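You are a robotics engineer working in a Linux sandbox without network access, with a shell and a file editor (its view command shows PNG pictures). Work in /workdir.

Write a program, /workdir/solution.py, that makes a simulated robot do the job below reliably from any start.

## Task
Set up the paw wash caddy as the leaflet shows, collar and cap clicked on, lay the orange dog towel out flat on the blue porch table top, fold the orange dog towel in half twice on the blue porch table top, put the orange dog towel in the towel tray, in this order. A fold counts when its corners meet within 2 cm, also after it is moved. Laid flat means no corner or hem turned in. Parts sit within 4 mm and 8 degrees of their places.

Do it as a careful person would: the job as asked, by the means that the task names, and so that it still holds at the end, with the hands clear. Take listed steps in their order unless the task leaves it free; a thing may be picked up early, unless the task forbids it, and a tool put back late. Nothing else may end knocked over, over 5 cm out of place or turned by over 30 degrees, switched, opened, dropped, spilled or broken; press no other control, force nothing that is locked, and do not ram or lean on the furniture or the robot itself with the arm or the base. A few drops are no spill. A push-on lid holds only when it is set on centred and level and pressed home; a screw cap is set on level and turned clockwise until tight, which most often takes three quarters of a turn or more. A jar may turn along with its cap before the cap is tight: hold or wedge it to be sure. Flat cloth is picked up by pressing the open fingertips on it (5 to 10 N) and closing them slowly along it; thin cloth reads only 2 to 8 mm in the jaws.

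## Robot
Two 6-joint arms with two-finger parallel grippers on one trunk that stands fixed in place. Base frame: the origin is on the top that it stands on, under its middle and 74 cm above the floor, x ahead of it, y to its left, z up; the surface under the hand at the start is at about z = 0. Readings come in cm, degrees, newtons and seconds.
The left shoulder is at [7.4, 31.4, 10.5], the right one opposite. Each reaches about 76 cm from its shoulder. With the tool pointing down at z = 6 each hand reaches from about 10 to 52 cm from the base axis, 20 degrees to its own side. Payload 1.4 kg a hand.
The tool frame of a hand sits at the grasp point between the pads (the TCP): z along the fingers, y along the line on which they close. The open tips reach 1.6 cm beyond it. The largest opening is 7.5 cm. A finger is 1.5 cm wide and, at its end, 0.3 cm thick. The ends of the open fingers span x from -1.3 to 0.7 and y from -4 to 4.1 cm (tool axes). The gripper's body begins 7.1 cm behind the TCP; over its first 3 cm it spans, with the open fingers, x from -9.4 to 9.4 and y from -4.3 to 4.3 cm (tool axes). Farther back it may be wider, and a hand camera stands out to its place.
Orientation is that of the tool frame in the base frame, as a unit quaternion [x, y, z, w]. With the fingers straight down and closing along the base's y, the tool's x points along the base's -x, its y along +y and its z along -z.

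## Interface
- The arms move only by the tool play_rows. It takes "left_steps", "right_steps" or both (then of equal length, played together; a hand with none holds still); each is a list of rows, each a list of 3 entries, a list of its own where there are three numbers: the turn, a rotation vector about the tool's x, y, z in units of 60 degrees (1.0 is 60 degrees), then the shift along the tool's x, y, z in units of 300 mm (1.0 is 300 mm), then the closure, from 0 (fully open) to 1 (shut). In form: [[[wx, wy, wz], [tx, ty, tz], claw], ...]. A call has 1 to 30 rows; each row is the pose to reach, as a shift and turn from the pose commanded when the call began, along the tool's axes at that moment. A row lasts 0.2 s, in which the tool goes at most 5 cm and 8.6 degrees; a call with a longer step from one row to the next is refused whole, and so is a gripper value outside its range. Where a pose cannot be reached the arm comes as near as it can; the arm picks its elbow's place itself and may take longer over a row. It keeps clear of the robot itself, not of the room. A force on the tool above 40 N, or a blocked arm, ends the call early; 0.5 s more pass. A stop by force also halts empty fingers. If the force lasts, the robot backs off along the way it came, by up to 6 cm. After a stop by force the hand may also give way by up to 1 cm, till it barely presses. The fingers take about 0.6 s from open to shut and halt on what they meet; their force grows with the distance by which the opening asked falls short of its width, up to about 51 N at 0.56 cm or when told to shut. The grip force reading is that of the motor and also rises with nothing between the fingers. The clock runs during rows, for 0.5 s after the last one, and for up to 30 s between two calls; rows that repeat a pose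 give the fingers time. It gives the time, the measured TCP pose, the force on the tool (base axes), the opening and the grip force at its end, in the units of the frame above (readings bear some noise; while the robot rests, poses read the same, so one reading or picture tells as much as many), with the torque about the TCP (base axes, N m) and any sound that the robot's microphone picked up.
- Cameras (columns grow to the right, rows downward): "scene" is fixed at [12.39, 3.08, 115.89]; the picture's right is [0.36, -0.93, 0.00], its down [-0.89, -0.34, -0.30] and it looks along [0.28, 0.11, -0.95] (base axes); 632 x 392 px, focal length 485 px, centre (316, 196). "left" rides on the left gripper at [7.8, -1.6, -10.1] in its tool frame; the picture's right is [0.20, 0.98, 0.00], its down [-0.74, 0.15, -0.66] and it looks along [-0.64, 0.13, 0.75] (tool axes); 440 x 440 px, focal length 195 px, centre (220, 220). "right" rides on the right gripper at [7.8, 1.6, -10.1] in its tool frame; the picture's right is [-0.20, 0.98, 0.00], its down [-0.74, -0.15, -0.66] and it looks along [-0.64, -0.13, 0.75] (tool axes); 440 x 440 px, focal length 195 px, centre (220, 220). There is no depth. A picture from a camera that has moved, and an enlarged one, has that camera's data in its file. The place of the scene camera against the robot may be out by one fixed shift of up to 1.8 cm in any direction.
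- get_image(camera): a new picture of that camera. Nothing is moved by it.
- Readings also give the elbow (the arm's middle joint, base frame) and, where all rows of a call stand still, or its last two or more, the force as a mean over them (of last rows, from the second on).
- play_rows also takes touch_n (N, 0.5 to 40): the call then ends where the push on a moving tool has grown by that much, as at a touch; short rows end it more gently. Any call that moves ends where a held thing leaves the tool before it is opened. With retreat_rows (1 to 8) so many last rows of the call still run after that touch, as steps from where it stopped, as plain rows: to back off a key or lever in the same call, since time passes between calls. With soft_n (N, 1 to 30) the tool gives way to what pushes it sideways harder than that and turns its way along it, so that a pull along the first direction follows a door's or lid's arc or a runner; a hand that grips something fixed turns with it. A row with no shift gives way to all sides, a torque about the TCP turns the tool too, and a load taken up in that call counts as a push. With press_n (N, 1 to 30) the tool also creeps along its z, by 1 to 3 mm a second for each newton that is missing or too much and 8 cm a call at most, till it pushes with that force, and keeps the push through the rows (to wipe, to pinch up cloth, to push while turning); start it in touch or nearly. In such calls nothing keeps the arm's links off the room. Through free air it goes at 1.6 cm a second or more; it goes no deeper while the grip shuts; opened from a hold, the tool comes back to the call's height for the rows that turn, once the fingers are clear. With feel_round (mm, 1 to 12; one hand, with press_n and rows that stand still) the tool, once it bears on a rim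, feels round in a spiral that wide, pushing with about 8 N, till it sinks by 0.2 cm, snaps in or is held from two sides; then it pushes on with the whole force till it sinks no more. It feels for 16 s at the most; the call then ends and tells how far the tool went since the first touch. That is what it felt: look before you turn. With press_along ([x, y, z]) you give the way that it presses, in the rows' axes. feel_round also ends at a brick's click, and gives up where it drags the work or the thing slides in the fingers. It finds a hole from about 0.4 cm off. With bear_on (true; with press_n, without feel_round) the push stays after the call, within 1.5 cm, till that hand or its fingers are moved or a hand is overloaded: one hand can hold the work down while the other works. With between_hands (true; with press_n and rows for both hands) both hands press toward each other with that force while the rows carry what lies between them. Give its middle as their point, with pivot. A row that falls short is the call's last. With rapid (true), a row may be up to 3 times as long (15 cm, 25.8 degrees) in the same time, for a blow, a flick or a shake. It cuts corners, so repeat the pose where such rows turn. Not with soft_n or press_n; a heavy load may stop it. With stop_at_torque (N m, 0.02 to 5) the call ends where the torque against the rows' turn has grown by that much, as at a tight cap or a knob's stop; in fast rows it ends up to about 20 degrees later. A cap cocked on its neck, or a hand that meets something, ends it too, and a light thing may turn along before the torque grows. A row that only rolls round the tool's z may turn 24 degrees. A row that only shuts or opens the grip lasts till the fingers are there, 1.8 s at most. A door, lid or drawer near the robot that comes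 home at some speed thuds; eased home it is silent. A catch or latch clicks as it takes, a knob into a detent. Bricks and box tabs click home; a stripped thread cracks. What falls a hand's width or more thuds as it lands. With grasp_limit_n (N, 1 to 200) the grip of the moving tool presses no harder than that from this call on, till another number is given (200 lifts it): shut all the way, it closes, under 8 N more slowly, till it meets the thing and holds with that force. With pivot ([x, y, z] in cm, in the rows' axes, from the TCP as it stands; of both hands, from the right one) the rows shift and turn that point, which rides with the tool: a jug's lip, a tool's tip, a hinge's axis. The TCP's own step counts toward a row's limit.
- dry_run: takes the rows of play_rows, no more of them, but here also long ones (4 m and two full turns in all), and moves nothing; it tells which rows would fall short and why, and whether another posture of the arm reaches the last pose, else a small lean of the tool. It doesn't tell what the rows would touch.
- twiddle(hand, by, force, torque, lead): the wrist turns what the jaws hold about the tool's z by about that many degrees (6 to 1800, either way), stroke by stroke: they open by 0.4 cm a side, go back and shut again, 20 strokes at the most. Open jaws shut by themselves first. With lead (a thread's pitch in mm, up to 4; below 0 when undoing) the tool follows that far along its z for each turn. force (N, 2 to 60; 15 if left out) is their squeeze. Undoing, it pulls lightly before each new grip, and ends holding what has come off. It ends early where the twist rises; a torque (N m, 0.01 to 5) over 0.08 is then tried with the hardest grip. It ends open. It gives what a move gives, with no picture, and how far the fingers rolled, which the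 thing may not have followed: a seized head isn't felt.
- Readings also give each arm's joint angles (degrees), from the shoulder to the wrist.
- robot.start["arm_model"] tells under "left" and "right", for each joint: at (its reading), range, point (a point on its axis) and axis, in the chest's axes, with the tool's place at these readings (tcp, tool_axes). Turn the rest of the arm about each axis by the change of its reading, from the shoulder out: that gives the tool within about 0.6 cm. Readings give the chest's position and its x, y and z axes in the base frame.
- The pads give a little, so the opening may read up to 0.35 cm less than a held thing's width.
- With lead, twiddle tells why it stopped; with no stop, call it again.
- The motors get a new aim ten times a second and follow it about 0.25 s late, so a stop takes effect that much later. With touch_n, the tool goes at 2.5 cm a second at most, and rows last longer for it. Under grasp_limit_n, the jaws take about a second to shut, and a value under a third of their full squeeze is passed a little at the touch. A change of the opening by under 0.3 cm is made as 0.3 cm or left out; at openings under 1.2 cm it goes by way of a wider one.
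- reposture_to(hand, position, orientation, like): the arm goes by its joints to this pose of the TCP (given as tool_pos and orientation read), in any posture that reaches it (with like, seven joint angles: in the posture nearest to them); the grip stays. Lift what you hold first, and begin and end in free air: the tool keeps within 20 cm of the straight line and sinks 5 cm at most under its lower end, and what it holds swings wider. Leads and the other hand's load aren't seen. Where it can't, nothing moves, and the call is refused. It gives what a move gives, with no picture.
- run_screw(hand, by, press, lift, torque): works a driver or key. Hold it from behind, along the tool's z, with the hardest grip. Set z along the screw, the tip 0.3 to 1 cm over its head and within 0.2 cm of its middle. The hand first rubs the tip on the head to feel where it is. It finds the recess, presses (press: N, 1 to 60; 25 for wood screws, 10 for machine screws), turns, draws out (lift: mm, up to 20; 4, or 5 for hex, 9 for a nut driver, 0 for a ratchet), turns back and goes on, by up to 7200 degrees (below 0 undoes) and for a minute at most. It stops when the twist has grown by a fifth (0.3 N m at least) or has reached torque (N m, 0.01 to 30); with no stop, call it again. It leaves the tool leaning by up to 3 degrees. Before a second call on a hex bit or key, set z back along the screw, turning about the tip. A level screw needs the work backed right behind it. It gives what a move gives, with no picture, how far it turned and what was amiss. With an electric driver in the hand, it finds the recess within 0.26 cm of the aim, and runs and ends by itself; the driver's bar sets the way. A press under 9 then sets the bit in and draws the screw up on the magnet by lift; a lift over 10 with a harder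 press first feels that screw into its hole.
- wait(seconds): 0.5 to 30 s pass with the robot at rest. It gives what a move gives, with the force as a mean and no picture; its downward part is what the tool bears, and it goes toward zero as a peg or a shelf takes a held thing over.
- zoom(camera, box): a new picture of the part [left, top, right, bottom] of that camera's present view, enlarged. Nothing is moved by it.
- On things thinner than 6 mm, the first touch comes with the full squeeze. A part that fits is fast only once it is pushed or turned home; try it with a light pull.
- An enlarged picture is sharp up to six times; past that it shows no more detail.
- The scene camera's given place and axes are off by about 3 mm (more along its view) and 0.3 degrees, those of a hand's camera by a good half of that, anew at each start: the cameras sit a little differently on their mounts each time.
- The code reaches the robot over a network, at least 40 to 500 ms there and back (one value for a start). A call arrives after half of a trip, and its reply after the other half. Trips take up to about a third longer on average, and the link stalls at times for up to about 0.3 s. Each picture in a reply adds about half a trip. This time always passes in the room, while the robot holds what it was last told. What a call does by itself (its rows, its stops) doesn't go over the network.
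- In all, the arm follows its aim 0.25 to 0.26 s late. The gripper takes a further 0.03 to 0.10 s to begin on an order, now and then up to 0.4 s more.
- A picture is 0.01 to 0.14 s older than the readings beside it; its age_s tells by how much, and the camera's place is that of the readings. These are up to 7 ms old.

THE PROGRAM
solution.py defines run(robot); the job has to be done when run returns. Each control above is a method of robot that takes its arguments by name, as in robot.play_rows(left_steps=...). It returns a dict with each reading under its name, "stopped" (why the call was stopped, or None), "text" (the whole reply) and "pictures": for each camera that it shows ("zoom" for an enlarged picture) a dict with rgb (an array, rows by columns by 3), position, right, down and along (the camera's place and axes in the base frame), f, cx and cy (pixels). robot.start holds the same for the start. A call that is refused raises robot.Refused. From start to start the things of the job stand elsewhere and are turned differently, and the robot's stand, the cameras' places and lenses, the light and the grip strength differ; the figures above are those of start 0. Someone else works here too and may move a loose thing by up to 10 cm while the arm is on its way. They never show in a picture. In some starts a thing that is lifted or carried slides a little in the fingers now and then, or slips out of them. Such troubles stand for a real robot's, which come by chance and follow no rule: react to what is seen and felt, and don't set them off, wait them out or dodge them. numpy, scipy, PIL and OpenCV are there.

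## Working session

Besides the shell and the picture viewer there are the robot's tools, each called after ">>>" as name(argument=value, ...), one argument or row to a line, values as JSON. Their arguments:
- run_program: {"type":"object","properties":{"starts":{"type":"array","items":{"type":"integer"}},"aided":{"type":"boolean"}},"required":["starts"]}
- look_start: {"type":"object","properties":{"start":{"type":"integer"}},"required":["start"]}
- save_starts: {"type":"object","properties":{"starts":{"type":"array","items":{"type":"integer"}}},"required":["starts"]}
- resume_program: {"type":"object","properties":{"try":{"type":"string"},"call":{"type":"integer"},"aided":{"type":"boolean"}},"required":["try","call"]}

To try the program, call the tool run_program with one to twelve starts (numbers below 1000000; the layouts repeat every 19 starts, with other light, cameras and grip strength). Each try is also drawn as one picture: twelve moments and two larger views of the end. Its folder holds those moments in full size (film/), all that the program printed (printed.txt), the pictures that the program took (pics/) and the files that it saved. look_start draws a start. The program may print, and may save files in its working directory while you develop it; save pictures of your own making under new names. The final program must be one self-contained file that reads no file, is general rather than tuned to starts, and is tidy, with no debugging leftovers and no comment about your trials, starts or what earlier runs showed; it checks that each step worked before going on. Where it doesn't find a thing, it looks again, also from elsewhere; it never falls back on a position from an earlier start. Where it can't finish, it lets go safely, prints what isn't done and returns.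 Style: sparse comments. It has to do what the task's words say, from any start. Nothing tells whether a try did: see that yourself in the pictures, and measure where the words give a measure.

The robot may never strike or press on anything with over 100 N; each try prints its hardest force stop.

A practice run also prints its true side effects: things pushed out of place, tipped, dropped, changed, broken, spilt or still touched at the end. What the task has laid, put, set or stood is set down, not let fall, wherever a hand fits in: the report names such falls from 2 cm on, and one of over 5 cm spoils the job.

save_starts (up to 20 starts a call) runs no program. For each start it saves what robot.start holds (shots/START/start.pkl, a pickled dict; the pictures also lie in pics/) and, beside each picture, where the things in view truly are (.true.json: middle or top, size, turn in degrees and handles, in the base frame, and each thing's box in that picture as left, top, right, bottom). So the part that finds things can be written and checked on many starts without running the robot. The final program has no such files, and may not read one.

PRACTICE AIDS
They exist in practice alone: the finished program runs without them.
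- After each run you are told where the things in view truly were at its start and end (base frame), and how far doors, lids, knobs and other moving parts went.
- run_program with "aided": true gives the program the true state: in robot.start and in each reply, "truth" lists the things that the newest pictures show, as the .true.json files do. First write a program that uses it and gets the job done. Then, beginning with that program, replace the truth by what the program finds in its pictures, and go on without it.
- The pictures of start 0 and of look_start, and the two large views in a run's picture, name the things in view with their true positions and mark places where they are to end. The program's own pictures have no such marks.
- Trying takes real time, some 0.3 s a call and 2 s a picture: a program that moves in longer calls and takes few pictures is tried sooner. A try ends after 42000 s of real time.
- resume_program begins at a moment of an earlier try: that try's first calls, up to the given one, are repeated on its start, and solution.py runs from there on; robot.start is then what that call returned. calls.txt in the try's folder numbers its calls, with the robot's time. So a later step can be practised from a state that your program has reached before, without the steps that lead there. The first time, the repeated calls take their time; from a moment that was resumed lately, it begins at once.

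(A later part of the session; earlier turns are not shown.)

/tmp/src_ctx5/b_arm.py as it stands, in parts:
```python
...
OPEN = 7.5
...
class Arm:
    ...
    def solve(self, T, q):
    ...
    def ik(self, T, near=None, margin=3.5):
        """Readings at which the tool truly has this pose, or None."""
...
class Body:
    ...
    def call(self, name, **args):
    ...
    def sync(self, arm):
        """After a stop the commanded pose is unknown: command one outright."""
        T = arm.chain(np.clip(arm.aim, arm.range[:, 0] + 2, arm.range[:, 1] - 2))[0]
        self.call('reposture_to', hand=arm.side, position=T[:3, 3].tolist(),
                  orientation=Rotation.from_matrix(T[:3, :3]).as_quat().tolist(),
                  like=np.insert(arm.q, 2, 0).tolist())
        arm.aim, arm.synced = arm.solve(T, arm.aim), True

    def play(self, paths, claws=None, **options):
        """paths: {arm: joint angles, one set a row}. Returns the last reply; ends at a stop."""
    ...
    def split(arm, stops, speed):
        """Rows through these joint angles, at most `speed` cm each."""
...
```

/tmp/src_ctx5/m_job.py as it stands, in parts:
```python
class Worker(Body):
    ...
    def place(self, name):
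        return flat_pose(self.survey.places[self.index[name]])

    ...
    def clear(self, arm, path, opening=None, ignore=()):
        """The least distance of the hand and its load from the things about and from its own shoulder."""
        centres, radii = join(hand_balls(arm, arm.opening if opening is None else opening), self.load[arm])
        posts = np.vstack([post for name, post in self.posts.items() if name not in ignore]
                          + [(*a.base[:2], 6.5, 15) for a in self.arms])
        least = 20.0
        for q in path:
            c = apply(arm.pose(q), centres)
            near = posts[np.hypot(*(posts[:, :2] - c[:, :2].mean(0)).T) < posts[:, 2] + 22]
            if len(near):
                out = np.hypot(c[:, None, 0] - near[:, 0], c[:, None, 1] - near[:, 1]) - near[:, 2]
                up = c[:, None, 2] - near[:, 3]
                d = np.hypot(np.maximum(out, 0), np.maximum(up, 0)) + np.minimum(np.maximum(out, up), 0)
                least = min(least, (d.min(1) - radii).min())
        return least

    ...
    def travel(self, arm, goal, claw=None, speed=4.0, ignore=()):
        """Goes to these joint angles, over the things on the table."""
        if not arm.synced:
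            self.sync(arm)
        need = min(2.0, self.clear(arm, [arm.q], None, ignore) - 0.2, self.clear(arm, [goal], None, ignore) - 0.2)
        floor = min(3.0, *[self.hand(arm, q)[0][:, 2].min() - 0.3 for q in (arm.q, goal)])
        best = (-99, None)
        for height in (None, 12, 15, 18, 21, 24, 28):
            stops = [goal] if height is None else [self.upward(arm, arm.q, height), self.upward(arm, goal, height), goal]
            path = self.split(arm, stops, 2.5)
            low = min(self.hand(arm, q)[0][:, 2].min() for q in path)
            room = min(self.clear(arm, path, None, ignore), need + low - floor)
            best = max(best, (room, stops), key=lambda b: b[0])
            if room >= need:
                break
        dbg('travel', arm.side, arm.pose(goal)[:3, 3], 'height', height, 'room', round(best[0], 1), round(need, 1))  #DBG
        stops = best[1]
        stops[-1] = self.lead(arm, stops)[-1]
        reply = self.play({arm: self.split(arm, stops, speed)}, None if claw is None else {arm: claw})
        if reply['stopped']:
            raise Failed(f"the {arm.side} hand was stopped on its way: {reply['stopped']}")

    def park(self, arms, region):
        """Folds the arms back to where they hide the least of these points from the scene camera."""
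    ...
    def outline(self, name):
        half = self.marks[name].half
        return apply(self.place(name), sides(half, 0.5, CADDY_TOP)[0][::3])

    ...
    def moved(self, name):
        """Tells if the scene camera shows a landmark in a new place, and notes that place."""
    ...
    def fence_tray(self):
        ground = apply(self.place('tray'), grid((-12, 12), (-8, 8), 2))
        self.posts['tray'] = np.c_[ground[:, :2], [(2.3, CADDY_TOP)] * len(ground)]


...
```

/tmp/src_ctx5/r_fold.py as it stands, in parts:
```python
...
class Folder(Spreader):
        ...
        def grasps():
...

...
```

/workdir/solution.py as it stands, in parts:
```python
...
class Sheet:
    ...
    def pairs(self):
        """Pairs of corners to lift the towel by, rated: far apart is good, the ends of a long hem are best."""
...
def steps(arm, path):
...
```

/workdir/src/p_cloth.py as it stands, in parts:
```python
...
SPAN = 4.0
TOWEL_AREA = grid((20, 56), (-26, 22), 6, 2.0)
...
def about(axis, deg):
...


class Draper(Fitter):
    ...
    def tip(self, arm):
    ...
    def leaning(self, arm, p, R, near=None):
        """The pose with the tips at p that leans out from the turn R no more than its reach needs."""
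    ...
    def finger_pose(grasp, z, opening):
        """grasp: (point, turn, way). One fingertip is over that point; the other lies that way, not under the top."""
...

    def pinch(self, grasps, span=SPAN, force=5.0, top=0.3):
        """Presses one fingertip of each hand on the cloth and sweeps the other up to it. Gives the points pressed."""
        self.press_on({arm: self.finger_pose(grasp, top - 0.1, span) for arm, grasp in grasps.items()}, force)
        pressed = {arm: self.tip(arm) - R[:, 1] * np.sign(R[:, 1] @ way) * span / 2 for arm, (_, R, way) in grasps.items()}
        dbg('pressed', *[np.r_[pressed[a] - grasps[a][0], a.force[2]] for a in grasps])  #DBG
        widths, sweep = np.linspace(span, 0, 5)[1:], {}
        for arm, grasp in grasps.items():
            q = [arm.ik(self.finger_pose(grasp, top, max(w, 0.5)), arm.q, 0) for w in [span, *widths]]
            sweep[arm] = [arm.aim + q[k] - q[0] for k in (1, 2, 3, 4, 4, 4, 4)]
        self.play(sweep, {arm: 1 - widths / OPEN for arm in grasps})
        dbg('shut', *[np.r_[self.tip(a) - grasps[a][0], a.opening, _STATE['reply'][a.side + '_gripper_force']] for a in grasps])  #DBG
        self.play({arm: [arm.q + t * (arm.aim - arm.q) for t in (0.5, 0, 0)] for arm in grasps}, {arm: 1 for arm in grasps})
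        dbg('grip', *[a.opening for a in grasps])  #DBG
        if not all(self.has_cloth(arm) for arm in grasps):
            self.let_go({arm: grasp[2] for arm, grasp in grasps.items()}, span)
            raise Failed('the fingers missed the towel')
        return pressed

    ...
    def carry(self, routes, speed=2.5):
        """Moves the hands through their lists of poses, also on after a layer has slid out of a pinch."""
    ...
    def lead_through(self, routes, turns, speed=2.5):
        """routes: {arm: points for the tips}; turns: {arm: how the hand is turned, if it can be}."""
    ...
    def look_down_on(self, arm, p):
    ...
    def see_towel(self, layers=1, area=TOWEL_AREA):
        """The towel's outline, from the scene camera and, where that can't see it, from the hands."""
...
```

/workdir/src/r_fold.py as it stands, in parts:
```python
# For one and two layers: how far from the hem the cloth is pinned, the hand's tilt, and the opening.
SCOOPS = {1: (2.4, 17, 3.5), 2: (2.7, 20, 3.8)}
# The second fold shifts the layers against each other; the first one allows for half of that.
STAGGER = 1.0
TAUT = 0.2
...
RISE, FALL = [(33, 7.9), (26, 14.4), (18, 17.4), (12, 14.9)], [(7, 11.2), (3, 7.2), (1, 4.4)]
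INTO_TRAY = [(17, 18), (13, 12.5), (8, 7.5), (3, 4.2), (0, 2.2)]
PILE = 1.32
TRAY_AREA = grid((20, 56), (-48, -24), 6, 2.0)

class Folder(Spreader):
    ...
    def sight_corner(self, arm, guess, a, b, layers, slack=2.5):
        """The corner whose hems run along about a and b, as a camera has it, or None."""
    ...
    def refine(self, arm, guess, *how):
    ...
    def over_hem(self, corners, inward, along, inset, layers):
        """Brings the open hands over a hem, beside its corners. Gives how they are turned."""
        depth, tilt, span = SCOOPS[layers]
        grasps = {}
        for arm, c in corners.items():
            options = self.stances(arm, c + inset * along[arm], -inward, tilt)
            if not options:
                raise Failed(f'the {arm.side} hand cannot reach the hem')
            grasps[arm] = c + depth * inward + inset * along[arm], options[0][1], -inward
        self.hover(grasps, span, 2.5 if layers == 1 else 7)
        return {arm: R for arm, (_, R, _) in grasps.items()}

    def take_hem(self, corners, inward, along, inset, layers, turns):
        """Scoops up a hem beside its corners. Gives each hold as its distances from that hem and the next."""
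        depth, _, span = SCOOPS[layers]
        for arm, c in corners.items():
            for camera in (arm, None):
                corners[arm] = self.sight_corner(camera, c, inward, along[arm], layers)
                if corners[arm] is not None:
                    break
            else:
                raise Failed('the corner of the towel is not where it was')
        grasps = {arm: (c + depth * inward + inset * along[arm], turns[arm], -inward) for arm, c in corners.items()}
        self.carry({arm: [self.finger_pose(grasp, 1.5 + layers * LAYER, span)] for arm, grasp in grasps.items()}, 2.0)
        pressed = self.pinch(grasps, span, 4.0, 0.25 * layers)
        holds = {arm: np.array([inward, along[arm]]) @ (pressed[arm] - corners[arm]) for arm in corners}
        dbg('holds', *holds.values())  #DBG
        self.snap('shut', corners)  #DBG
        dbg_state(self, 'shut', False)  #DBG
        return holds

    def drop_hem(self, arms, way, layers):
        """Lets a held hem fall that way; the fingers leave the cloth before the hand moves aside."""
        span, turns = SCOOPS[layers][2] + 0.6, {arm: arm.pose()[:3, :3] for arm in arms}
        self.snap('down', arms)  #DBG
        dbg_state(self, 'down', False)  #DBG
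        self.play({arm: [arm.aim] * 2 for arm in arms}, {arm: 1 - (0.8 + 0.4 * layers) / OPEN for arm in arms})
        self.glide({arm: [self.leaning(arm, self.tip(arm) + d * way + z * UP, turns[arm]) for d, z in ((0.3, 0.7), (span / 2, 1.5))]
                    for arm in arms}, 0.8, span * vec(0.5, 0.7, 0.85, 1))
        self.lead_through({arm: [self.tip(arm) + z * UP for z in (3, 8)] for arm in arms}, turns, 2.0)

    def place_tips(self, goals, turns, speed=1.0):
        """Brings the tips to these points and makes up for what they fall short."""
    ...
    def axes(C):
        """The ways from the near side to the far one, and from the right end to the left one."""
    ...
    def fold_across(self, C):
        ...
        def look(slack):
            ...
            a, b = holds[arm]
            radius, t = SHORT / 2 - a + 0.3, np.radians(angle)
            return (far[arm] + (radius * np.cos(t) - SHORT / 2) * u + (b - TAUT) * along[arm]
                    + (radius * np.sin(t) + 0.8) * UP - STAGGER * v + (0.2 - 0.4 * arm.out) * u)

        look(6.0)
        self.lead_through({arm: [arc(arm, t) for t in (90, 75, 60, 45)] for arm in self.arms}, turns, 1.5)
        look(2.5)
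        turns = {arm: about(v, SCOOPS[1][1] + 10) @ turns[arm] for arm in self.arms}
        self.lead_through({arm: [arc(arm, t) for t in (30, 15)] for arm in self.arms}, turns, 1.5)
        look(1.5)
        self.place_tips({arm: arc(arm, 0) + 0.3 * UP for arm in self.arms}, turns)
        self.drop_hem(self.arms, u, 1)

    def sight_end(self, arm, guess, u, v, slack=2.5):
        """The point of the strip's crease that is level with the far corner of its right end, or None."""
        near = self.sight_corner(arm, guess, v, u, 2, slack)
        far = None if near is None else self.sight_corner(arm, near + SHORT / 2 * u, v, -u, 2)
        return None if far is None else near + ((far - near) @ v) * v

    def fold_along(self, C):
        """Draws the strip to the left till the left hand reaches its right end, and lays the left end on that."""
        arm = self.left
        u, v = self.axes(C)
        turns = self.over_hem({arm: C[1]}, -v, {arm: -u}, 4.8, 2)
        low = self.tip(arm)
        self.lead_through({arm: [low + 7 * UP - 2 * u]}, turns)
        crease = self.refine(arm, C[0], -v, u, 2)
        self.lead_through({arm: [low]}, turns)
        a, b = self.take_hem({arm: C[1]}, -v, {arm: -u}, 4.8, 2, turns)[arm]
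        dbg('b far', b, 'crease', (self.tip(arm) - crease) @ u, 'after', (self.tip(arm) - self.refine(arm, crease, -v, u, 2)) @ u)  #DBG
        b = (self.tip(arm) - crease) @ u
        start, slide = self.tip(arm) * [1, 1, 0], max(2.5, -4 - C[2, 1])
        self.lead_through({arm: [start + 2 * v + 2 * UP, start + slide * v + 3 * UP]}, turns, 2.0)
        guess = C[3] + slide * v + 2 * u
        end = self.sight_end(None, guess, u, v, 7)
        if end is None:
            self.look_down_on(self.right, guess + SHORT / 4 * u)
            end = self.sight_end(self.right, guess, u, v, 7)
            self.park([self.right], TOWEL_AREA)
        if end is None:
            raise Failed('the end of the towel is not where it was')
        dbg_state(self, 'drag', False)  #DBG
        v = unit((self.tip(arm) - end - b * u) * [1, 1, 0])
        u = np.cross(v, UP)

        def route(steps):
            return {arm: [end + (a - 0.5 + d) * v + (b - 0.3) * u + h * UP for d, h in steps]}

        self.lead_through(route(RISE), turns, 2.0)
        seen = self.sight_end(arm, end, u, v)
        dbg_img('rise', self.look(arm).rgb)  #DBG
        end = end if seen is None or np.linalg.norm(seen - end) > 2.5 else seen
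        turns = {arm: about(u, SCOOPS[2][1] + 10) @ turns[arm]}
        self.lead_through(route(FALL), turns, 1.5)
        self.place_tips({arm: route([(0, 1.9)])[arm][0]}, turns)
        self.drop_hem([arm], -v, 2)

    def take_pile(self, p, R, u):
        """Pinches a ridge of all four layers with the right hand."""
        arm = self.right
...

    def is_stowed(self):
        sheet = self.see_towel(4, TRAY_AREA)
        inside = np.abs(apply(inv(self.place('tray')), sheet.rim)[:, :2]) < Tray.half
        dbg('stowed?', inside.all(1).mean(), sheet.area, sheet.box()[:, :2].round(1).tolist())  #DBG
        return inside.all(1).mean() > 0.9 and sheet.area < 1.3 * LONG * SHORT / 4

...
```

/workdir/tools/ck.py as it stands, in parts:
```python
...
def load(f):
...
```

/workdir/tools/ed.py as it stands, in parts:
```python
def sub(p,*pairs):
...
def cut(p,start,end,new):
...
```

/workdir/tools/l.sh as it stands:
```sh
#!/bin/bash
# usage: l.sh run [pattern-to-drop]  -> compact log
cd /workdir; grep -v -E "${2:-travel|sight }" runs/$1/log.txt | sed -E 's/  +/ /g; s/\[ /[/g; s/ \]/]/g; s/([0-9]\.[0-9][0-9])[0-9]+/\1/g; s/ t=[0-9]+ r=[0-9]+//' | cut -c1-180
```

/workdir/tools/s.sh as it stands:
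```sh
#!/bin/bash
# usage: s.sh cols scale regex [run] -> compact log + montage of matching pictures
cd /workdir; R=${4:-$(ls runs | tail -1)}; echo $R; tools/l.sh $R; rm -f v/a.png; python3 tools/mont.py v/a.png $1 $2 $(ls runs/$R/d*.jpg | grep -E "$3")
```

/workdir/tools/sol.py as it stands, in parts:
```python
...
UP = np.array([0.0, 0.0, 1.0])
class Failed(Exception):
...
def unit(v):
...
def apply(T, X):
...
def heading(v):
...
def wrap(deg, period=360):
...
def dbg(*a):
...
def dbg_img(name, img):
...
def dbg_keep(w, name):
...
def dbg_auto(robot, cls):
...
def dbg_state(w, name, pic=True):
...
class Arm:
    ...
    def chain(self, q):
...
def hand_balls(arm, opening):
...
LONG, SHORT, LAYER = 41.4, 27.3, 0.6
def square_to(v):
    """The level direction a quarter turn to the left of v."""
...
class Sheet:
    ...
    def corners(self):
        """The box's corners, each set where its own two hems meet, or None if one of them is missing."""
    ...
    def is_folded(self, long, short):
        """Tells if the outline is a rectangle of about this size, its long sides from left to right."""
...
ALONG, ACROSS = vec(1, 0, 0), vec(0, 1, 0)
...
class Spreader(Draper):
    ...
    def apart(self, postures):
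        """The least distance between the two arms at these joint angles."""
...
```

```bash
cd /workdir && cat > /tmp/t8.py <<'E'
import sys; sys.path.insert(0,'/workdir/tools')
from ck import *
import re
data=pickle.load(open('/tmp/dry.pkl','rb'))
two=[];one=[]
for w,paths,text in data:
    m=re.findall(r"\(row (\d+): the arm would meet (the other arm|the robot's body)",text)
    if text!='every row is in reach' and not m: continue
    first,why=min([(int(a),b) for a,b in m]) if m else (31,None)
    arms={a:paths[a.side] for a in w.arms if a.side in paths}
    ok=range(max(0,first-9),first-1,1) if first<31 else (25,27,29)
    for k in list(ok)+([first-1] if why else []):
        bad=k==first-1
        if len(arms)==2 and (not bad or 'other' in why): two.append((w,{a:p[k] for a,p in arms.items()},bad))
        if len(arms)==1 and (not bad or 'body' in why): one.append((w,{a:p[k] for a,p in arms.items()},bad))
d=np.array([w.apart(q) for w,q,b in two]); b=np.array([x[2] for x in two])
print('two bad',np.sort(d[b]).round(1)); print('two ok',np.sort(d[~b])[:60].round(1))
def pts(arm,q):
    T,P,_=arm.chain(q); return T,P
rows=[]
for w,qs,bad in one:
    (arm,q),=qs.items(); T,P=pts(arm,q)
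    c,r=hand_balls(arm,4.0); c=apply(T,c)
    def post(c,r,xy,rad,top):
        out=np.hypot(*(c[:,:2]-xy).T)-rad; up=c[:,2]-top
        return (np.hypot(np.maximum(out,0),np.maximum(up,0))+np.minimum(np.maximum(out,up),0)-r).min()
    def seg(c,r,a,b):
        t=np.clip((c-a)@(b-a)/((b-a)@(b-a)),0,1); return (np.linalg.norm(c-a-t[:,None]*(b-a),axis=1)-r).min()
    wr=np.array([P[4]+t*(P[5]-P[4]) for t in(0,.5,1)])
    rows.append((bad,post(c,r,arm.base[:2],6.5,15),seg(c,r,P[1],P[2]),post(wr,0,arm.base[:2],0,15),seg(wr,0,P[1],P[2]),post(c,r,[0,0],0,150),post(np.vstack([wr,P[3]]),0,[0,0],0,150),*q[[1,2,3,4,5]],T[2,3]))
rows=np.array(rows); np.set_printoptions(precision=1,suppress=True,linewidth=200)
print('bad handpost handupper wristpost wristupper handmast wristmast q2 q4 q5 q6 q7 z')
print(rows[rows[:,0]>0][:,1:])
ok=rows[rows[:,0]==0]; print('ok minima',[np.sort(ok[:,k])[[0,3,10,30]] for k in range(1,7)])
pickle.dump((one,two),open('/tmp/dry2.pkl','wb'))
E
python3 /tmp/t8.py
```

```text
two bad [-3.9 -3.8 -3.1 -2.9 -2.3 -2.1 -2.1 -1.6 -1.5 -1.5 -1.2 -1.1 -1.  -1.  -0.9 -0.8 -0.8 -0.7 -0.6 -0.6 -0.5 -0.4 -0.4 -0.2 -0.2 -0.2 -0.1 -0.1  0.   0.   0.3  0.4  0.4  0.5  0.6  0.6  0.9  0.9  1.
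  1.3  1.7  1.9  1.9]
two ok [-6.8 -6.5 -6.  -5.3 -5.1 -4.5 -4.4 -4.4 -3.7 -3.6 -3.5 -3.5 -3.3 -3.1 -2.8 -2.8 -2.7 -2.6 -2.6 -2.6 -2.5 -2.5 -2.4 -2.4 -2.4 -2.3 -2.3 -2.3 -2.3 -2.2 -2.2 -2.2 -2.2 -2.1 -2.1 -2.1 -2.1 -2.  -2.
 -2.  -2.  -2.  -2.  -1.9 -1.9 -1.8 -1.8 -1.7 -1.7 -1.7 -1.7 -1.7 -1.6 -1.6 -1.6 -1.6 -1.5 -1.5 -1.5 -1.5]
bad handpost handupper wristpost wristupper handmast wristmast q2 q4 q5 q6 q7 z
[[ -1.    4.4  18.6  17.9  35.   39.5 -24.4 143.5  44.8 115.7 -14.5   5.7]
 [  0.3   3.7  16.   18.2  29.   31.1 -52.2 136.2  60.   94.5 -13.8  13.4]
 [  0.3   3.   13.1  15.9  23.7  32.5 -58.1 134.9  77.3  72.   -2.3  13. ]
 [  0.    5.3  12.5  13.4  28.   40.8 -40.1 144.9  69.   54.8  14.4   9.5]
 [ -0.2   5.9  11.8  14.8  17.4  26.3 -63.8 140.2  70.1  92.8  60.8  12.4]
 [ -1.7   4.   16.5  18.3  33.7  34.5 -51.8 140.9  48.8  98.9 -15.4  12.8]
 [ -2.2   4.   18.3  18.9  27.3  31.4 -36.1 139.1  49.6  86.   -5.5   8.8]
 [ -1.7   4.   17.2  18.3  19.9  25.3 -42.3 139.6  51.7  94.  -17.   10.2]
 [ -0.    5.8  14.5  15.1  21.4  36.  -31.8 138.   74.2  77.2  31.7   8.8]
 [ -0.6   3.8  16.5  18.3  25.7  29.  -49.2 138.3  55.  105.8 -10.8  12.9]
 [  1.5   3.7  16.8  16.8  29.6  36.2 -24.1 134.8  71.5  81.7 -26.    7.6]
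 [ -0.5   5.1  12.   13.3  15.   18.7 -50.5 146.5  62.6 107.3 -34.7   8.4]
 [  0.4   6.3  11.8  10.1  15.5  19.9 -52.3 166.2  33.9 104.3 -62.5   2.1]
 [  0.9   5.7  12.5  12.9  14.   28.7 -43.1 147.6  61.1  90.8  72.7   5.8]
 [  0.1   3.5  15.1  16.   27.8  39.5 -37.4 139.   65.8  89.    8.7   8.1]
 [ -1.4   3.5  10.5  13.1  22.2  29.4 -62.3 144.7  69.1  76.4   9.7   9.4]
 [  0.8   5.4  13.3  12.3  25.6  33.4 -28.6 149.3  60.7  78.3 -82.3   1.8]
 [  1.8   3.3  15.8  17.9  27.9  32.5 -49.4 132.8  69.9 104.3   2.4  13.4]
 [ -1.6   4.2   9.1   7.5  25.6  29.4 -53.8 165.   50.5 106.4 -65.3   1.2]
 [ -0.5   4.2  19.7  19.1  28.6  32.  -23.7 141.6  42.9  97.7  -4.8   4.6]
 [  0.8   3.5  15.1  17.9  30.4  31.3 -58.8 135.2  64.7 107.3  -9.3  15.1]
 [ -0.3   4.1  17.4  17.9  30.3  32.7 -32.1 137.5  59.3 100.2 -18.    8.4]
 [  0.2   3.5  18.   18.   29.6  40.8 -25.4 135.1  63.8  95.    3.2   7.4]
 [ -0.1   5.6  15.3  14.6  11.4  18.8 -45.7 158.8  25.3  89.3   8.8   4. ]
 [ -0.7   4.   18.2  18.4  19.8  25.5 -28.9 136.7  58.2  92.5 -17.4   7.6]
 [  1.5   3.3  15.9  17.9  16.5  21.  -48.7 132.8  69.9 107.1   6.5  13.4]
 [  0.3   5.6  15.3  15.2  16.2  17.6 -23.2 136.4  77.5 104.4 -30.8   8.8]
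 [ -0.2   3.5  16.3  17.4  20.7  27.8 -39.5 138.6  59.8  71.3  -1.7   9.7]
 [ -1.2   4.   18.5  18.5  33.7  37.2 -31.4 142.2  44.8  97.4 -15.5   6.6]
 [  0.6   5.2  11.5  11.3  32.5  37.7 -49.4 154.9  52.   82.1  42.2   4. ]
 [ -0.6   3.9  17.8  18.7  27.2  31.4 -37.1 136.4  56.9  90.1  -2.5   9.7]
 [ -0.2   6.   12.7  15.   29.7  35.6 -52.7 138.8  73.1  74.9  35.1  11.6]
 [ -2.8   4.   10.9  13.7  20.1  22.3 -60.1 141.3  77.3 125.4  45.8  11. ]
 [  0.    5.8  13.6  14.7  18.5  25.  -42.3 141.4  67.4  90.4 -44.5   8. ]
 [  1.2   3.8  16.9  18.7  26.6  30.5 -46.5 133.4  63.7  91.5  -2.8  12.9]
 [ -0.4   5.5  13.3  14.9  27.4  31.4 -45.1 139.   72.5  96.4 -33.    9.6]
 [ -0.6   3.7  19.2  18.9  31.8  42.  -21.9 134.7  60.   97.   -3.3   6.8]
 [  1.4   3.4  16.3  18.1  15.1  21.9 -46.4 133.7  66.2  91.6 -12.7  12.4]
 [ -0.2   5.2  12.2  13.1  16.7  21.1 -48.6 148.1  59.3 101.4 -41.5   7.1]
 [ -2.3   3.5  14.2  15.8  23.7  31.6 -52.1 145.6  52.4  54.8  -0.9  11.4]
 [  0.1   5.7  14.4  15.   16.3  18.5 -32.5 138.6  73.2 104.9 -30.6   8.8]
 [ -0.6   4.   18.7  18.6  26.3  28.9 -31.9 144.2  39.4 106.2  -7.5   6.7]
 [  0.9   3.8  17.7  18.9  30.   36.4 -38.5 133.6  63.1  66.5 -16.8  11.9]
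 [ -1.    4.2  18.7  19.1  33.6  40.  -35.6 141.1  43.8  88.6  -2.7   8.3]
 [  0.3   4.   17.7  19.   29.6  34.2 -41.1 134.8  58.9  87.9  -7.8  11.5]
 [  2.    3.3  18.1  18.   30.9  40.7 -23.5 132.5  69.6  81.1 -12.7   8.3]
 [  0.1   4.2  17.   18.8  16.5  21.6 -46.7 136.3  56.9 103.6 -10.1  12.9]
 [  0.7   4.2  18.6  18.9  27.3  34.3 -28.3 133.9  61.9  74.2  -7.6   9. ]
 [  0.8   6.7  15.4  14.2  21.4  28.8 -41.  159.   27.2  91.3  19.2   2.1]
 [  0.8   5.3  13.5  13.3  23.8  37.5 -36.2 147.2  59.9  85.5  38.9   4.6]
 [  0.3   3.9  15.7  18.1  30.6  31.8 -53.7 136.2  60.8  92.4 -17.   13.5]
 [ -0.3   5.   11.8  13.3  27.2  36.3 -51.5 146.   63.6  84.7  29.1   7.5]
 [ -1.1   4.   19.9  18.8  26.8  33.3 -14.9 138.3  52.2  94.1   1.2   3.3]
 [ -0.9   5.1  11.1  13.8  25.4  33.2 -60.2 142.7  71.2  64.   16.3  11.3]
 [  0.    6.1  13.2  15.2  22.3  33.7 -49.  138.   73.3  91.8  58.7  10.6]
 [  2.    6.5  14.2  14.1  13.2  18.4 -35.9 146.7  56.9  84.3 -59.4   4.6]
 [ -0.6   5.8  12.   14.4  18.8  31.7 -53.9 139.2  76.5  64.   30.1  12.5]
 [  1.2   3.6  16.2  18.4  26.6  29.7 -50.9 133.1  66.6 109.2   5.   14.3]
 [ -0.1   5.5  14.2  15.5  24.7  38.6 -39.6 135.7  77.   81.3  29.6  10.4]
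 [  0.3   4.4  14.6  16.7  19.3  24.3 -52.3 138.9  62.1 104.1 -21.7  12.2]
 [  1.4   6.3  12.3  11.2  37.2  39.8 -41.6 156.7  48.6  67.9  53.3   3.9]
 [  2.7   2.5  16.6  16.9  30.5  44.1 -27.5 133.7  73.8  73.4 -14.2   9.2]
 [  1.4   3.3  16.8  16.9  21.5  27.1 -26.3 135.4  69.   90.4   4.8   7.6]]
ok minima [array([-2.8, -1.8, -1.2, -0.6]), array([3.1, 3.3, 3.7, 4. ]), array([ 9.1,  9.7, 10.5, 11.9]), array([ 7.9,  8.9, 10.3, 12.3]), array([5.2, 6.6, 7.6, 9.4]), array([10.3, 12. , 12.6, 14.9])]
```

```bash
cd /workdir && cat tools/ed.py && cp -r src /tmp/src_ctx8 && cat > /tmp/e1.py <<'E'
import sys; sys.path.insert(0,'/workdir/tools')
from ed import *
sub('b_arm.py','''        T = arm.chain(np.clip(arm.aim, arm.range[:, 0] + 2, arm.range[:, 1] - 2))[0]
        self.call('reposture_to', hand=arm.side, position=T[:3, 3].tolist(),
                  orientation=Rotation.from_matrix(T[:3, :3]).as_quat().tolist(),
                  like=np.insert(arm.q, 2, 0).tolist())
        arm.aim, arm.synced = arm.solve(T, arm.aim), True
''','''        aim = np.clip(arm.aim, arm.range[:, 0] + 2, arm.range[:, 1] - 2)
        T = arm.chain(aim)[0]
        try:
            self.call('reposture_to', hand=arm.side, position=T[:3, 3].tolist(),
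                      orientation=Rotation.from_matrix(T[:3, :3]).as_quat().tolist(),
                      like=np.insert(arm.q, 2, 0).tolist())
        except Failed as why:
            dbg('no sync', why)  #DBG
            return
        arm.aim, arm.synced = aim, True
''')
sub('m_job.py','''                          + [(*a.base[:2], 6.5, 15) for a in self.arms])
        least = 20.0
        for q in path:
''','''                          + [(*arm.base[:2], 0, 15)])
        least = 20.0
        for q in path:
            posts[-1, 2] = np.interp(q[2], [124, 131], [6.5, 9])
''')
sub('m_job.py','''        reply = self.play({arm: self.split(arm, stops, speed)}, None if claw is None else {arm: claw})
        if reply['stopped']:
            raise''','''        rows = self.split(arm, stops, speed)
        reply = self.play({arm: rows}, None if claw is None else {arm: claw})
        if reply['stopped']:
            reached = np.argmin(np.abs(rows - arm.q).max(1))
            self.play({arm: self.split(arm, rows[:max(1, reached - 1)][::-1][:8], speed)})
            raise''')
sub('p_cloth.py','''    def pinch(self, grasps, span=SPAN, force=5.0, top=0.3):
        """Presses one fingertip of each hand on the cloth and sweeps the other up to it. Gives the points pressed."""''',
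'''    def pinch(self, grasps, span=SPAN, force=8.0, top=0.3, dip=0.0):
        """Presses one fingertip of each hand on the cloth and sweeps the other up to it, tilting the hand by dip
        on the way. Gives the points pressed."""''')
cut('p_cloth.py','''        widths, sweep = np.linspace(span, 0, 5)[1:], {}''','''        dbg('shut', *[''','''        steps, sweep = np.linspace(0, 1, 9), {}
        for arm, (p, R, way) in grasps.items():
            q = [arm.ik(self.finger_pose((p, about(square_to(way), dip * t) @ R, way), top, max(span * (1 - t), 0.5)), arm.q, -3)
                 for t in steps]
            if any(x is None for x in q):
                raise Failed(f'the {arm.side} hand cannot reach the towel')
            sweep[arm] = [arm.aim + x - q[0] for x in q[1:] + 3 * q[-1:]]
        self.play(sweep, {arm: 1 - span * (1 - steps[1:]) / OPEN for arm in grasps})
''')
sub('r_fold.py','''# For one and two layers: how far from the hem the cloth is pinned, the hand's tilt, and the opening.
SCOOPS = {1: (2.4, 17, 3.5), 2: (2.7, 20, 3.8)}''','''# By the number of layers: how far from the hem they are pinned, the opening, the hand's first and last tilt, the push.
SCOOPS = {1: (2.4, 3.5, 17, 17, 4), 2: (3.0, 4.2, 8, 24, 6), 4: (5.7, 7.0, 11, 22, 8)}''')
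sub('r_fold.py','STAGGER = 1.0','STAGGER = 0.8')
sub('r_fold.py','INTO_TRAY = [(17, 18), (13, 12.5), (8, 7.5), (3, 4.2), (0, 2.2)]\nPILE = 1.32\n','INTO_TRAY = [(16, 19), (10, 15), (5, 10), (1.5, 5.5), (0, 2.6)]\n')
sub('r_fold.py','depth, tilt, span = SCOOPS[layers]','depth, span, tilt = SCOOPS[layers][:3]')
sub('r_fold.py','depth, _, span = SCOOPS[layers]','depth, span, first, last, force = SCOOPS[layers]')
sub('r_fold.py','self.pinch(grasps, span, 4.0, 0.25 * layers)','self.pinch(grasps, span, force, 0.3 * layers, last - first)')
sub('r_fold.py','span, turns = SCOOPS[layers][2] + 0.6,','span, turns = min(OPEN, SCOOPS[layers][1] + 0.6),')
sub('r_fold.py','about(v, SCOOPS[1][1] + 10)','about(v, SCOOPS[1][2] + 10)')
cut('r_fold.py','    def sight_end(self','    def is_stowed(self','''    def fold_along(self, C):
        """Draws the strip to the left till the left hand reaches its right end, and lays the left end on that."""
        arm = self.left
        u, v = self.axes(C)
        turns = self.over_hem({arm: C[1]}, -v, {arm: -u}, 4.5, 2)
        a, b = self.take_hem({arm: C[1]}, -v, {arm: -u}, 4.5, 2, turns)[arm]
        start, slide = self.tip(arm) * [1, 1, 0], max(2.5, -3 - C[2, 1])
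        inward = min(0.0, self.outline('caddy')[:, 0].min() - 4.5 - C[1, 0]) * ALONG
        self.lead_through({arm: [start + 2 * v + 2 * UP, start + slide * v + inward + 3 * UP]}, turns, 2.0)
        guess = C[2] + slide * v
        end = self.sight_corner(None, guess, v, -u, 2, 6)
        if end is None:
            self.look_down_on(self.right, guess)
            end = self.sight_corner(self.right, guess, v, -u, 2, 6)
            self.park([self.right], TOWEL_AREA)
        if end is None:
            raise Failed('the end of the towel is not where it was')
        dbg_state(self, 'drag', False)  #DBG
        line = (self.tip(arm) - end + b * u) * [1, 1, 0]
        dbg('a', a, 'a_eff', LONG + STAGGER - np.linalg.norm(line), 'b', b, arm.opening)  #DBG
        turns = {arm: about(UP, heading(line) - heading(v)) @ turns[arm]}
        u, v = np.cross(unit(line), UP), unit(line)

        def route(steps):
            return {arm: [end + (a + d) * v - b * u + h * UP for d, h in steps]}

        self.lead_through(route(RISE), turns, 2.0)
        end = self.refine(arm, end, v, -u, 2)
        turns = {arm: about(u, SCOOPS[2][2] + 10) @ turns[arm]}
        self.lead_through(route(FALL[:2]), turns, 1.5)
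        end = self.refine(arm, end, v, -u, 2, 1.5)
        self.lead_through(route(FALL[2:]), turns, 1.5)
        self.place_tips({arm: route([(0, 1.9)])[arm][0]}, turns)
        self.drop_hem([arm], -v, 2)

    def stow(self, C):
        """Takes the folded towel by its corners, turns it a quarter and lays it down into the tray."""
        arm = self.right
        if self.moved('tray'):
            self.fence_tray()
        u, v = self.axes(C)
        turns = self.over_hem({arm: C[2]}, v, {arm: -u}, 4.5, 4)
        a, b = self.take_hem({arm: C[2]}, v, {arm: -u}, 4.5, 4, turns)[arm]
        p, R = self.tip(arm) * [1, 1, 0], turns[arm]
        tray = self.place('tray')
        w = tray[:3, 0] * np.sign(tray[0, 0])
        swing = wrap(heading(w) - heading(v))
        goal = tray[:3, 3] * [1, 1, 0] + (a - LONG / 4) * w + (SHORT / 4 - b) * about(UP, swing) @ u
        here, there = p + 9 * v + 23 * UP, goal + 15 * w + 23 * UP
        self.lead_through({arm: [p + 0.5 * v + 5 * UP, p + 4 * v + 13 * UP, here]}, turns, 1.5)
        dbg_state(self, 'hang', False); dbg('opening', arm.opening); dbg_img('side', self.look(self.left).rgb)  #DBG
        self.carry({arm: [self.leaning(arm, here + t * (there - here), about(UP, t * swing) @ R) for t in (0.25, 0.5, 0.75, 1)]}, 2.0)
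        self.lead_through({arm: [goal + d * w + h * UP for d, h in INTO_TRAY]}, {arm: about(UP, swing) @ R}, 1.2)
        dbg('opening', arm.opening)  #DBG
        self.drop_hem([arm], -w, 4)

''')
E
python3 /tmp/e1.py && cat > /tmp/exp.py <<'EOF'
def run(robot):
    w=dbg_auto(robot,Folder)
    s=w.see_towel(2); dbg_state(w,'half'); w.fold_along(s.corners())
    s=w.see_towel(4); dbg_state(w,'quarter'); dbg_keep(w,'quarter'); s.is_folded(LONG/2,SHORT/2)
    w.stow(s.corners()); w.is_stowed(); dbg_state(w,'tray')
EOF
python3 tools/build.py /tmp/exp.py
```

```text
def sub(p,*pairs):
    p='/workdir/src/'+p
    s=open(p).read()
    for a,b in pairs:
        assert s.count(a)==1,(p,a,s.count(a))
        s=s.replace(a,b)
    open(p,'w').write(s)
def cut(p,start,end,new):
    p='/workdir/src/'+p
    s=open(p).read()
    assert s.count(start)==1,(start,s.count(start))
    a=s.index(start); b=s.index(end,a) if end else len(s)
    open(p,'w').write(s[:a]+new+s[b:])
2529 linesTraceback (most recent call last):
  File "/tmp/e1.py", line 3, in <module>
    sub('b_arm.py','''        T = arm.chain(np.clip(arm.aim, arm.range[:, 0] + 2, arm.range[:, 1] - 2))[0]
    ~~~^^^^^^^^^^^^^^^^^^^^^^^^^^^^^^^^^^^^^^^^^^^^^^^^^^^^^^^^^^^^^^^^^^^^^^^^^^^^^^^^^^^^^^^^^^^^^^^^^^^
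            self.call('reposture_to', hand=arm.side, position=T[:3, 3].tolist(),
            ^^^^^^^^^^^^^^^^^^^^^^^^^^^^^^^^^^^^^^^^^^^^^^^^^^^^^^^^^^^^^^^^^^^^
    ...<12 lines>...
            arm.aim, arm.synced = aim, True
            ^^^^^^^^^^^^^^^^^^^^^^^^^^^^^^^
    ''')
    ^^^^
  File "/workdir/tools/ed.py", line 4, in sub
    for a,b in pairs:
        ^^^
ValueError: too many values to unpack (expected 2)
```

>>> resume_program(
  try="047_start46",
  call=384,
  aided=true,
)

```text
start 46: the program crashed; ended at 522 s after 0 calls; force stops 0; side effects: none; picture: runs/050_start46/film.png
truly, at the start (base frame, cm): paw washer middle [29.6, 36.6, 4.1], turned 116.0 degrees; paw soap middle [26.7, 13.5, 5.0], turned -80.0 degrees; paw balm stick middle [53.1, 17.7, 3.8], turned 39.0 degrees; mud brush middle [54.9, 43.9, 3.5], turned 88.0 degrees; bristle liner middle [32.2, 25.1, 4.5], turned 146.0 degrees; splash collar middle [46.8, 47.0, 1.4], turned -30.0 degrees; balm cap middle [34.8, 51.2, 1.1], turned 0.0 degrees; orange dog towel middle [40.7, -4.8, 2.3], its own corners [[45.6, -6.3, 0.3], [50.5, 3.1, 0.3], [45.6, -3.2, 4.6], [35.5, -21.3, 1.9]], 26% lying open; blue porch table top top [57.5, 0.0, 0.0], turned -180.0 degrees; tray top [40.0, -35.0, 0.4], turned -90.0 degrees; towel tray middle [40.0, -35.0, 1.5], turned -90.0 degrees; paw wash caddy middle [50.0, 29.5, 1.5], turned -90.0 degrees
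truly, at the end (base frame, cm): paw washer middle [53.1, 32.8, 4.6], turned 105.0 degrees; paw soap middle [54.1, 25.4, 5.5], turned -46.0 degrees; paw balm stick middle [45.8, 25.3, 4.3], turned 39.0 degrees; mud brush middle [45.2, 33.0, 4.0], turned 76.0 degrees; bristle liner middle [53.1, 32.9, 5.4], turned 162.0 degrees; splash collar middle [53.1, 32.8, 8.9], turned -19.0 degrees; balm cap middle [45.8, 25.3, 7.5], turned -43.0 degrees; orange dog towel middle [30.3, -1.0, 0.7], its own corners [[35.5, 20.2, 0.3], [36.0, 19.2, 1.3], [37.9, -21.3, 1.4], [37.8, -21.1, 0.4]], 52% lying open; blue porch table top top [57.5, 0.0, 0.0], turned -180.0 degrees; tray top [40.0, -35.0, 0.4], turned -90.0 degrees; towel tray middle [40.0, -35.0, 1.5], turned -90.0 degrees; paw wash caddy middle [50.0, 29.5, 1.5], turned -90.0 degrees
Traceback (most recent call last):
  File "solution.py", line 2501, in run
    w = Folder(robot); rng = np.random.default_rng(int(robot.start['left_tool_pos'][0] * 100))
  File "solution.py", line 1463, in __init__
    super().__init__(robot)
    ~~~~~~~~~~~~~~~~^^^^^^^
  File "solution.py", line 1207, in __init__
    super().__init__(robot)
    ~~~~~~~~~~~~~~~~^^^^^^^
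  File "solution.py", line 444, in __init__
    self.left, self.right = Arm('left', robot.start), Arm('right', robot.start)
                            ~~~^^^^^^^^^^^^^^^^^^^^^
  File "solution.py", line 319, in __init__
    self.mount = inv(self.read) @ View.of(start['pictures'][side]).T
                                          ~~~~~~~~~~~~~~~~~^^^^^^
KeyError: 'left'
```

```bash
cd /workdir && sed -i 's/^    p=.\/workdir\/src\/.+p\n//' tools/ed.py && python3 - <<'E'
s=open('/workdir/tools/ed.py').read()
s=s.replace("def sub(p,*pairs):\n","def sub(p,*pairs):\n    if isinstance(pairs[0],str): pairs=[pairs]\n")
open('/workdir/tools/ed.py','w').write(s)
E
python3 /tmp/e1.py && cat > /tmp/exp.py <<'EOF'
def run(robot):
    w=dbg_auto(robot,Folder)
    s=w.see_towel(2); dbg_state(w,'half'); w.fold_along(s.corners())
    s=w.see_towel(4); dbg_state(w,'quarter'); dbg_keep(w,'quarter'); s.is_folded(LONG/2,SHORT/2)
    w.stow(s.corners()); w.is_stowed(); dbg_state(w,'tray')
EOF
python3 tools/build.py /tmp/exp.py; tail -6 solution.py
```

```text
2474 lines

def run(robot):
    w=dbg_auto(robot,Folder)
    s=w.see_towel(2); dbg_state(w,'half'); w.fold_along(s.corners())
    s=w.see_towel(4); dbg_state(w,'quarter'); dbg_keep(w,'quarter'); s.is_folded(LONG/2,SHORT/2)
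    w.stow(s.corners()); w.is_stowed(); dbg_state(w,'tray')
```

>>> resume_program(
  try="047_start46",
  call=384,
  aided=true,
)

```text
start 46: the program ran to its end; ended at 603 s after 56 calls; force stops 0; side effects: none; picture: runs/051_start46/film.png
truly, at the start (base frame, cm): paw washer middle [29.6, 36.6, 4.1], turned 116.0 degrees; paw soap middle [26.7, 13.5, 5.0], turned -80.0 degrees; paw balm stick middle [53.1, 17.7, 3.8], turned 39.0 degrees; mud brush middle [54.9, 43.9, 3.5], turned 88.0 degrees; bristle liner middle [32.2, 25.1, 4.5], turned 146.0 degrees; splash collar middle [46.8, 47.0, 1.4], turned -30.0 degrees; balm cap middle [34.8, 51.2, 1.1], turned 0.0 degrees; orange dog towel middle [40.7, -4.8, 2.3], its own corners [[45.6, -6.3, 0.3], [50.5, 3.1, 0.3], [45.6, -3.2, 4.6], [35.5, -21.3, 1.9]], 26% lying open; blue porch table top top [57.5, 0.0, 0.0], turned -180.0 degrees; tray top [40.0, -35.0, 0.4], turned -90.0 degrees; towel tray middle [40.0, -35.0, 1.5], turned -90.0 degrees; paw wash caddy middle [50.0, 29.5, 1.5], turned -90.0 degrees
truly, at the end (base frame, cm): paw washer middle [53.1, 32.8, 4.6], turned 105.0 degrees; paw soap middle [54.1, 25.4, 5.5], turned -46.0 degrees; paw balm stick middle [45.8, 25.3, 4.3], turned 39.0 degrees; mud brush middle [45.2, 33.0, 4.0], turned 76.0 degrees; bristle liner middle [53.1, 32.9, 5.4], turned 162.0 degrees; splash collar middle [53.1, 32.8, 8.9], turned -19.0 degrees; balm cap middle [45.8, 25.3, 7.5], turned -43.0 degrees; orange dog towel middle [40.8, -35.7, 1.6], its own corners [[32.5, -42.4, 2.6], [30.7, -42.2, 1.5], [30.2, -41.2, 1.2], [30.3, -41.2, 0.7]], 28% lying open; blue porch table top top [57.5, 0.0, 0.0], turned -180.0 degrees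; tray top [40.0, -35.0, 0.4], turned -90.0 degrees; paw wash caddy middle [50.0, 29.5, 1.5], turned -90.0 degrees; towel tray middle [40.0, -35.0, 1.5], turned -90.0 degrees
```

```bash
cd /workdir; tools/s.sh 4 0.7 'shut|down|towel_|side|corner_left' | grep -v travel | cut -c1-260
```

```text
051_start46
[384] resumed 047_start46/ck_half_384.pkl 0.0
[387] towel [[35.5, 20.2, 0.3], [36.0, 19.2, 1.3], [37.9, -21.3, 1.4], [37.8, -21.1, 0.4]] open 0.52 top 2.0
[388] TOWEL half [[35.5, 20.2, 0.3], [36.0, 19.2, 1.3], [37.9, -21.3, 1.4], [37.8, -21.1, 0.4]] top 2.0
[388] A-B [-0.5 1.] D-C [-0.1 0.2]
[391] corner left [35.52 20.75] [0.13 0.06] tip [30.6 19.72 6.73]
[394] pressed [-0.06 0.11 0.4 5.9]
[395] shut [-0.25 0.57 0.22 0.49 28.8]
[396] grip 0.48
[396] holds [2.89 4.56]
[397] TOWEL shut [[34.8, 18.4, 0.7], [35.0, 18.7, 2.2], [38.0, -21.0, 1.4], [37.9, -20.7, 0.4]] top 2.6
[399] corner None [36.83 -3.02] [1.42 -0.55] tip None
[399] TOWEL drag [[34.1, 35.5, 3.5], [34.4, 34.7, 5.3], [38.4, -4.3, 1.4], [38.3, -4.1, 0.4]] top 5.3
[399] a 2.89 a_eff 2.81 b 4.55 0.46
[401] corner left [38.26 -3.57] [0.12 0.03] tip [32.4 10.81 14.61]
[403] corner left [38.37 -3.54] [0.13 0.04] tip [33.09 1.79 7.06]
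[405] placed [0.01 -0.37 -0.3]
[406] placed [-0. -0.09 -0.32]
[407] TOWEL down [[37.7, -1.0, 3.4], [38.5, -1.8, 4.1], [38.5, -4.2, 1.5], [38.3, -4.1, 0.6]] top 4.9
[413] towel [[38.7, -2.0, 2.4], [39.4, -3.6, 1.9], [38.4, -4.3, 0.9], [38.1, -4.1, 0.3]] open 0.27 top 3.9
[414] TOWEL quarter [[38.7, -2.0, 2.4], [39.4, -3.6, 1.9], [38.4, -4.3, 0.9], [38.1, -4.1, 0.3]] top 3.9
[414] A-B [-0.7 1.6] D-C [-0.3 0.2] B-C [1. 0.7] A-D [0.6 2.1] max 2.32
[414] folded? [[22.8, 15.7], [36.5, 17.3], [39.2, -3.2], [24.5, -4.5]] [-0.47 0.12 0.01 1.1] 1.05 ledge 2.0
[415] moved? tray 1.0
[418] corner right [39.23 -3.25] [-0.65 0.08] tip [34.51 -1.68 6.23]
[421] pressed [-0. -0.36 1.23 11.9]
[422] shut [-0.08 -0.64 1. 1.34 51.5]
[423] grip 1.32
[423] holds [5.34 4.54]
[424] TOWEL shut [[38.0, 0.4, 5.0], [38.5, -0.9, 3.1], [37.5, -0.4, 1.7], [37.3, 0.0, 0.7]] top 5.4
[425] TOWEL hang [[37.4, 8.2, 27.3], [38.4, 7.2, 25.5], [37.9, 8.0, 23.9], [38.0, 8.6, 22.9]] top 27.3
[425] opening 1.29
[428] opening 1.18
[429] TOWEL down [[35.4, -41.9, 6.5], [34.1, -41.6, 3.8], [34.0, -40.3, 3.0], [34.0, -40.3, 1.7]] top 7.0
[439] towel [[32.5, -42.4, 2.6], [30.7, -42.2, 1.5], [30.2, -41.2, 1.2], [30.3, -41.2, 0.7]] open 0.28 top 4.0
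[439] stowed? 1.0 306.81 [[30.4, -27.4], [51.4, -27.8], [51.1, -42.9], [30.1, -42.4]]
[440] TOWEL tray [[32.5, -42.4, 2.6], [30.7, -42.2, 1.5], [30.2, -41.2, 1.2], [30.3, -41.2, 0.7]] top 4.0
[440] A-B [1.8 -0.2] D-C [0.1 0.] B-C [0.5 -1.] A-D [2.2 -1.2] max 2.59
```

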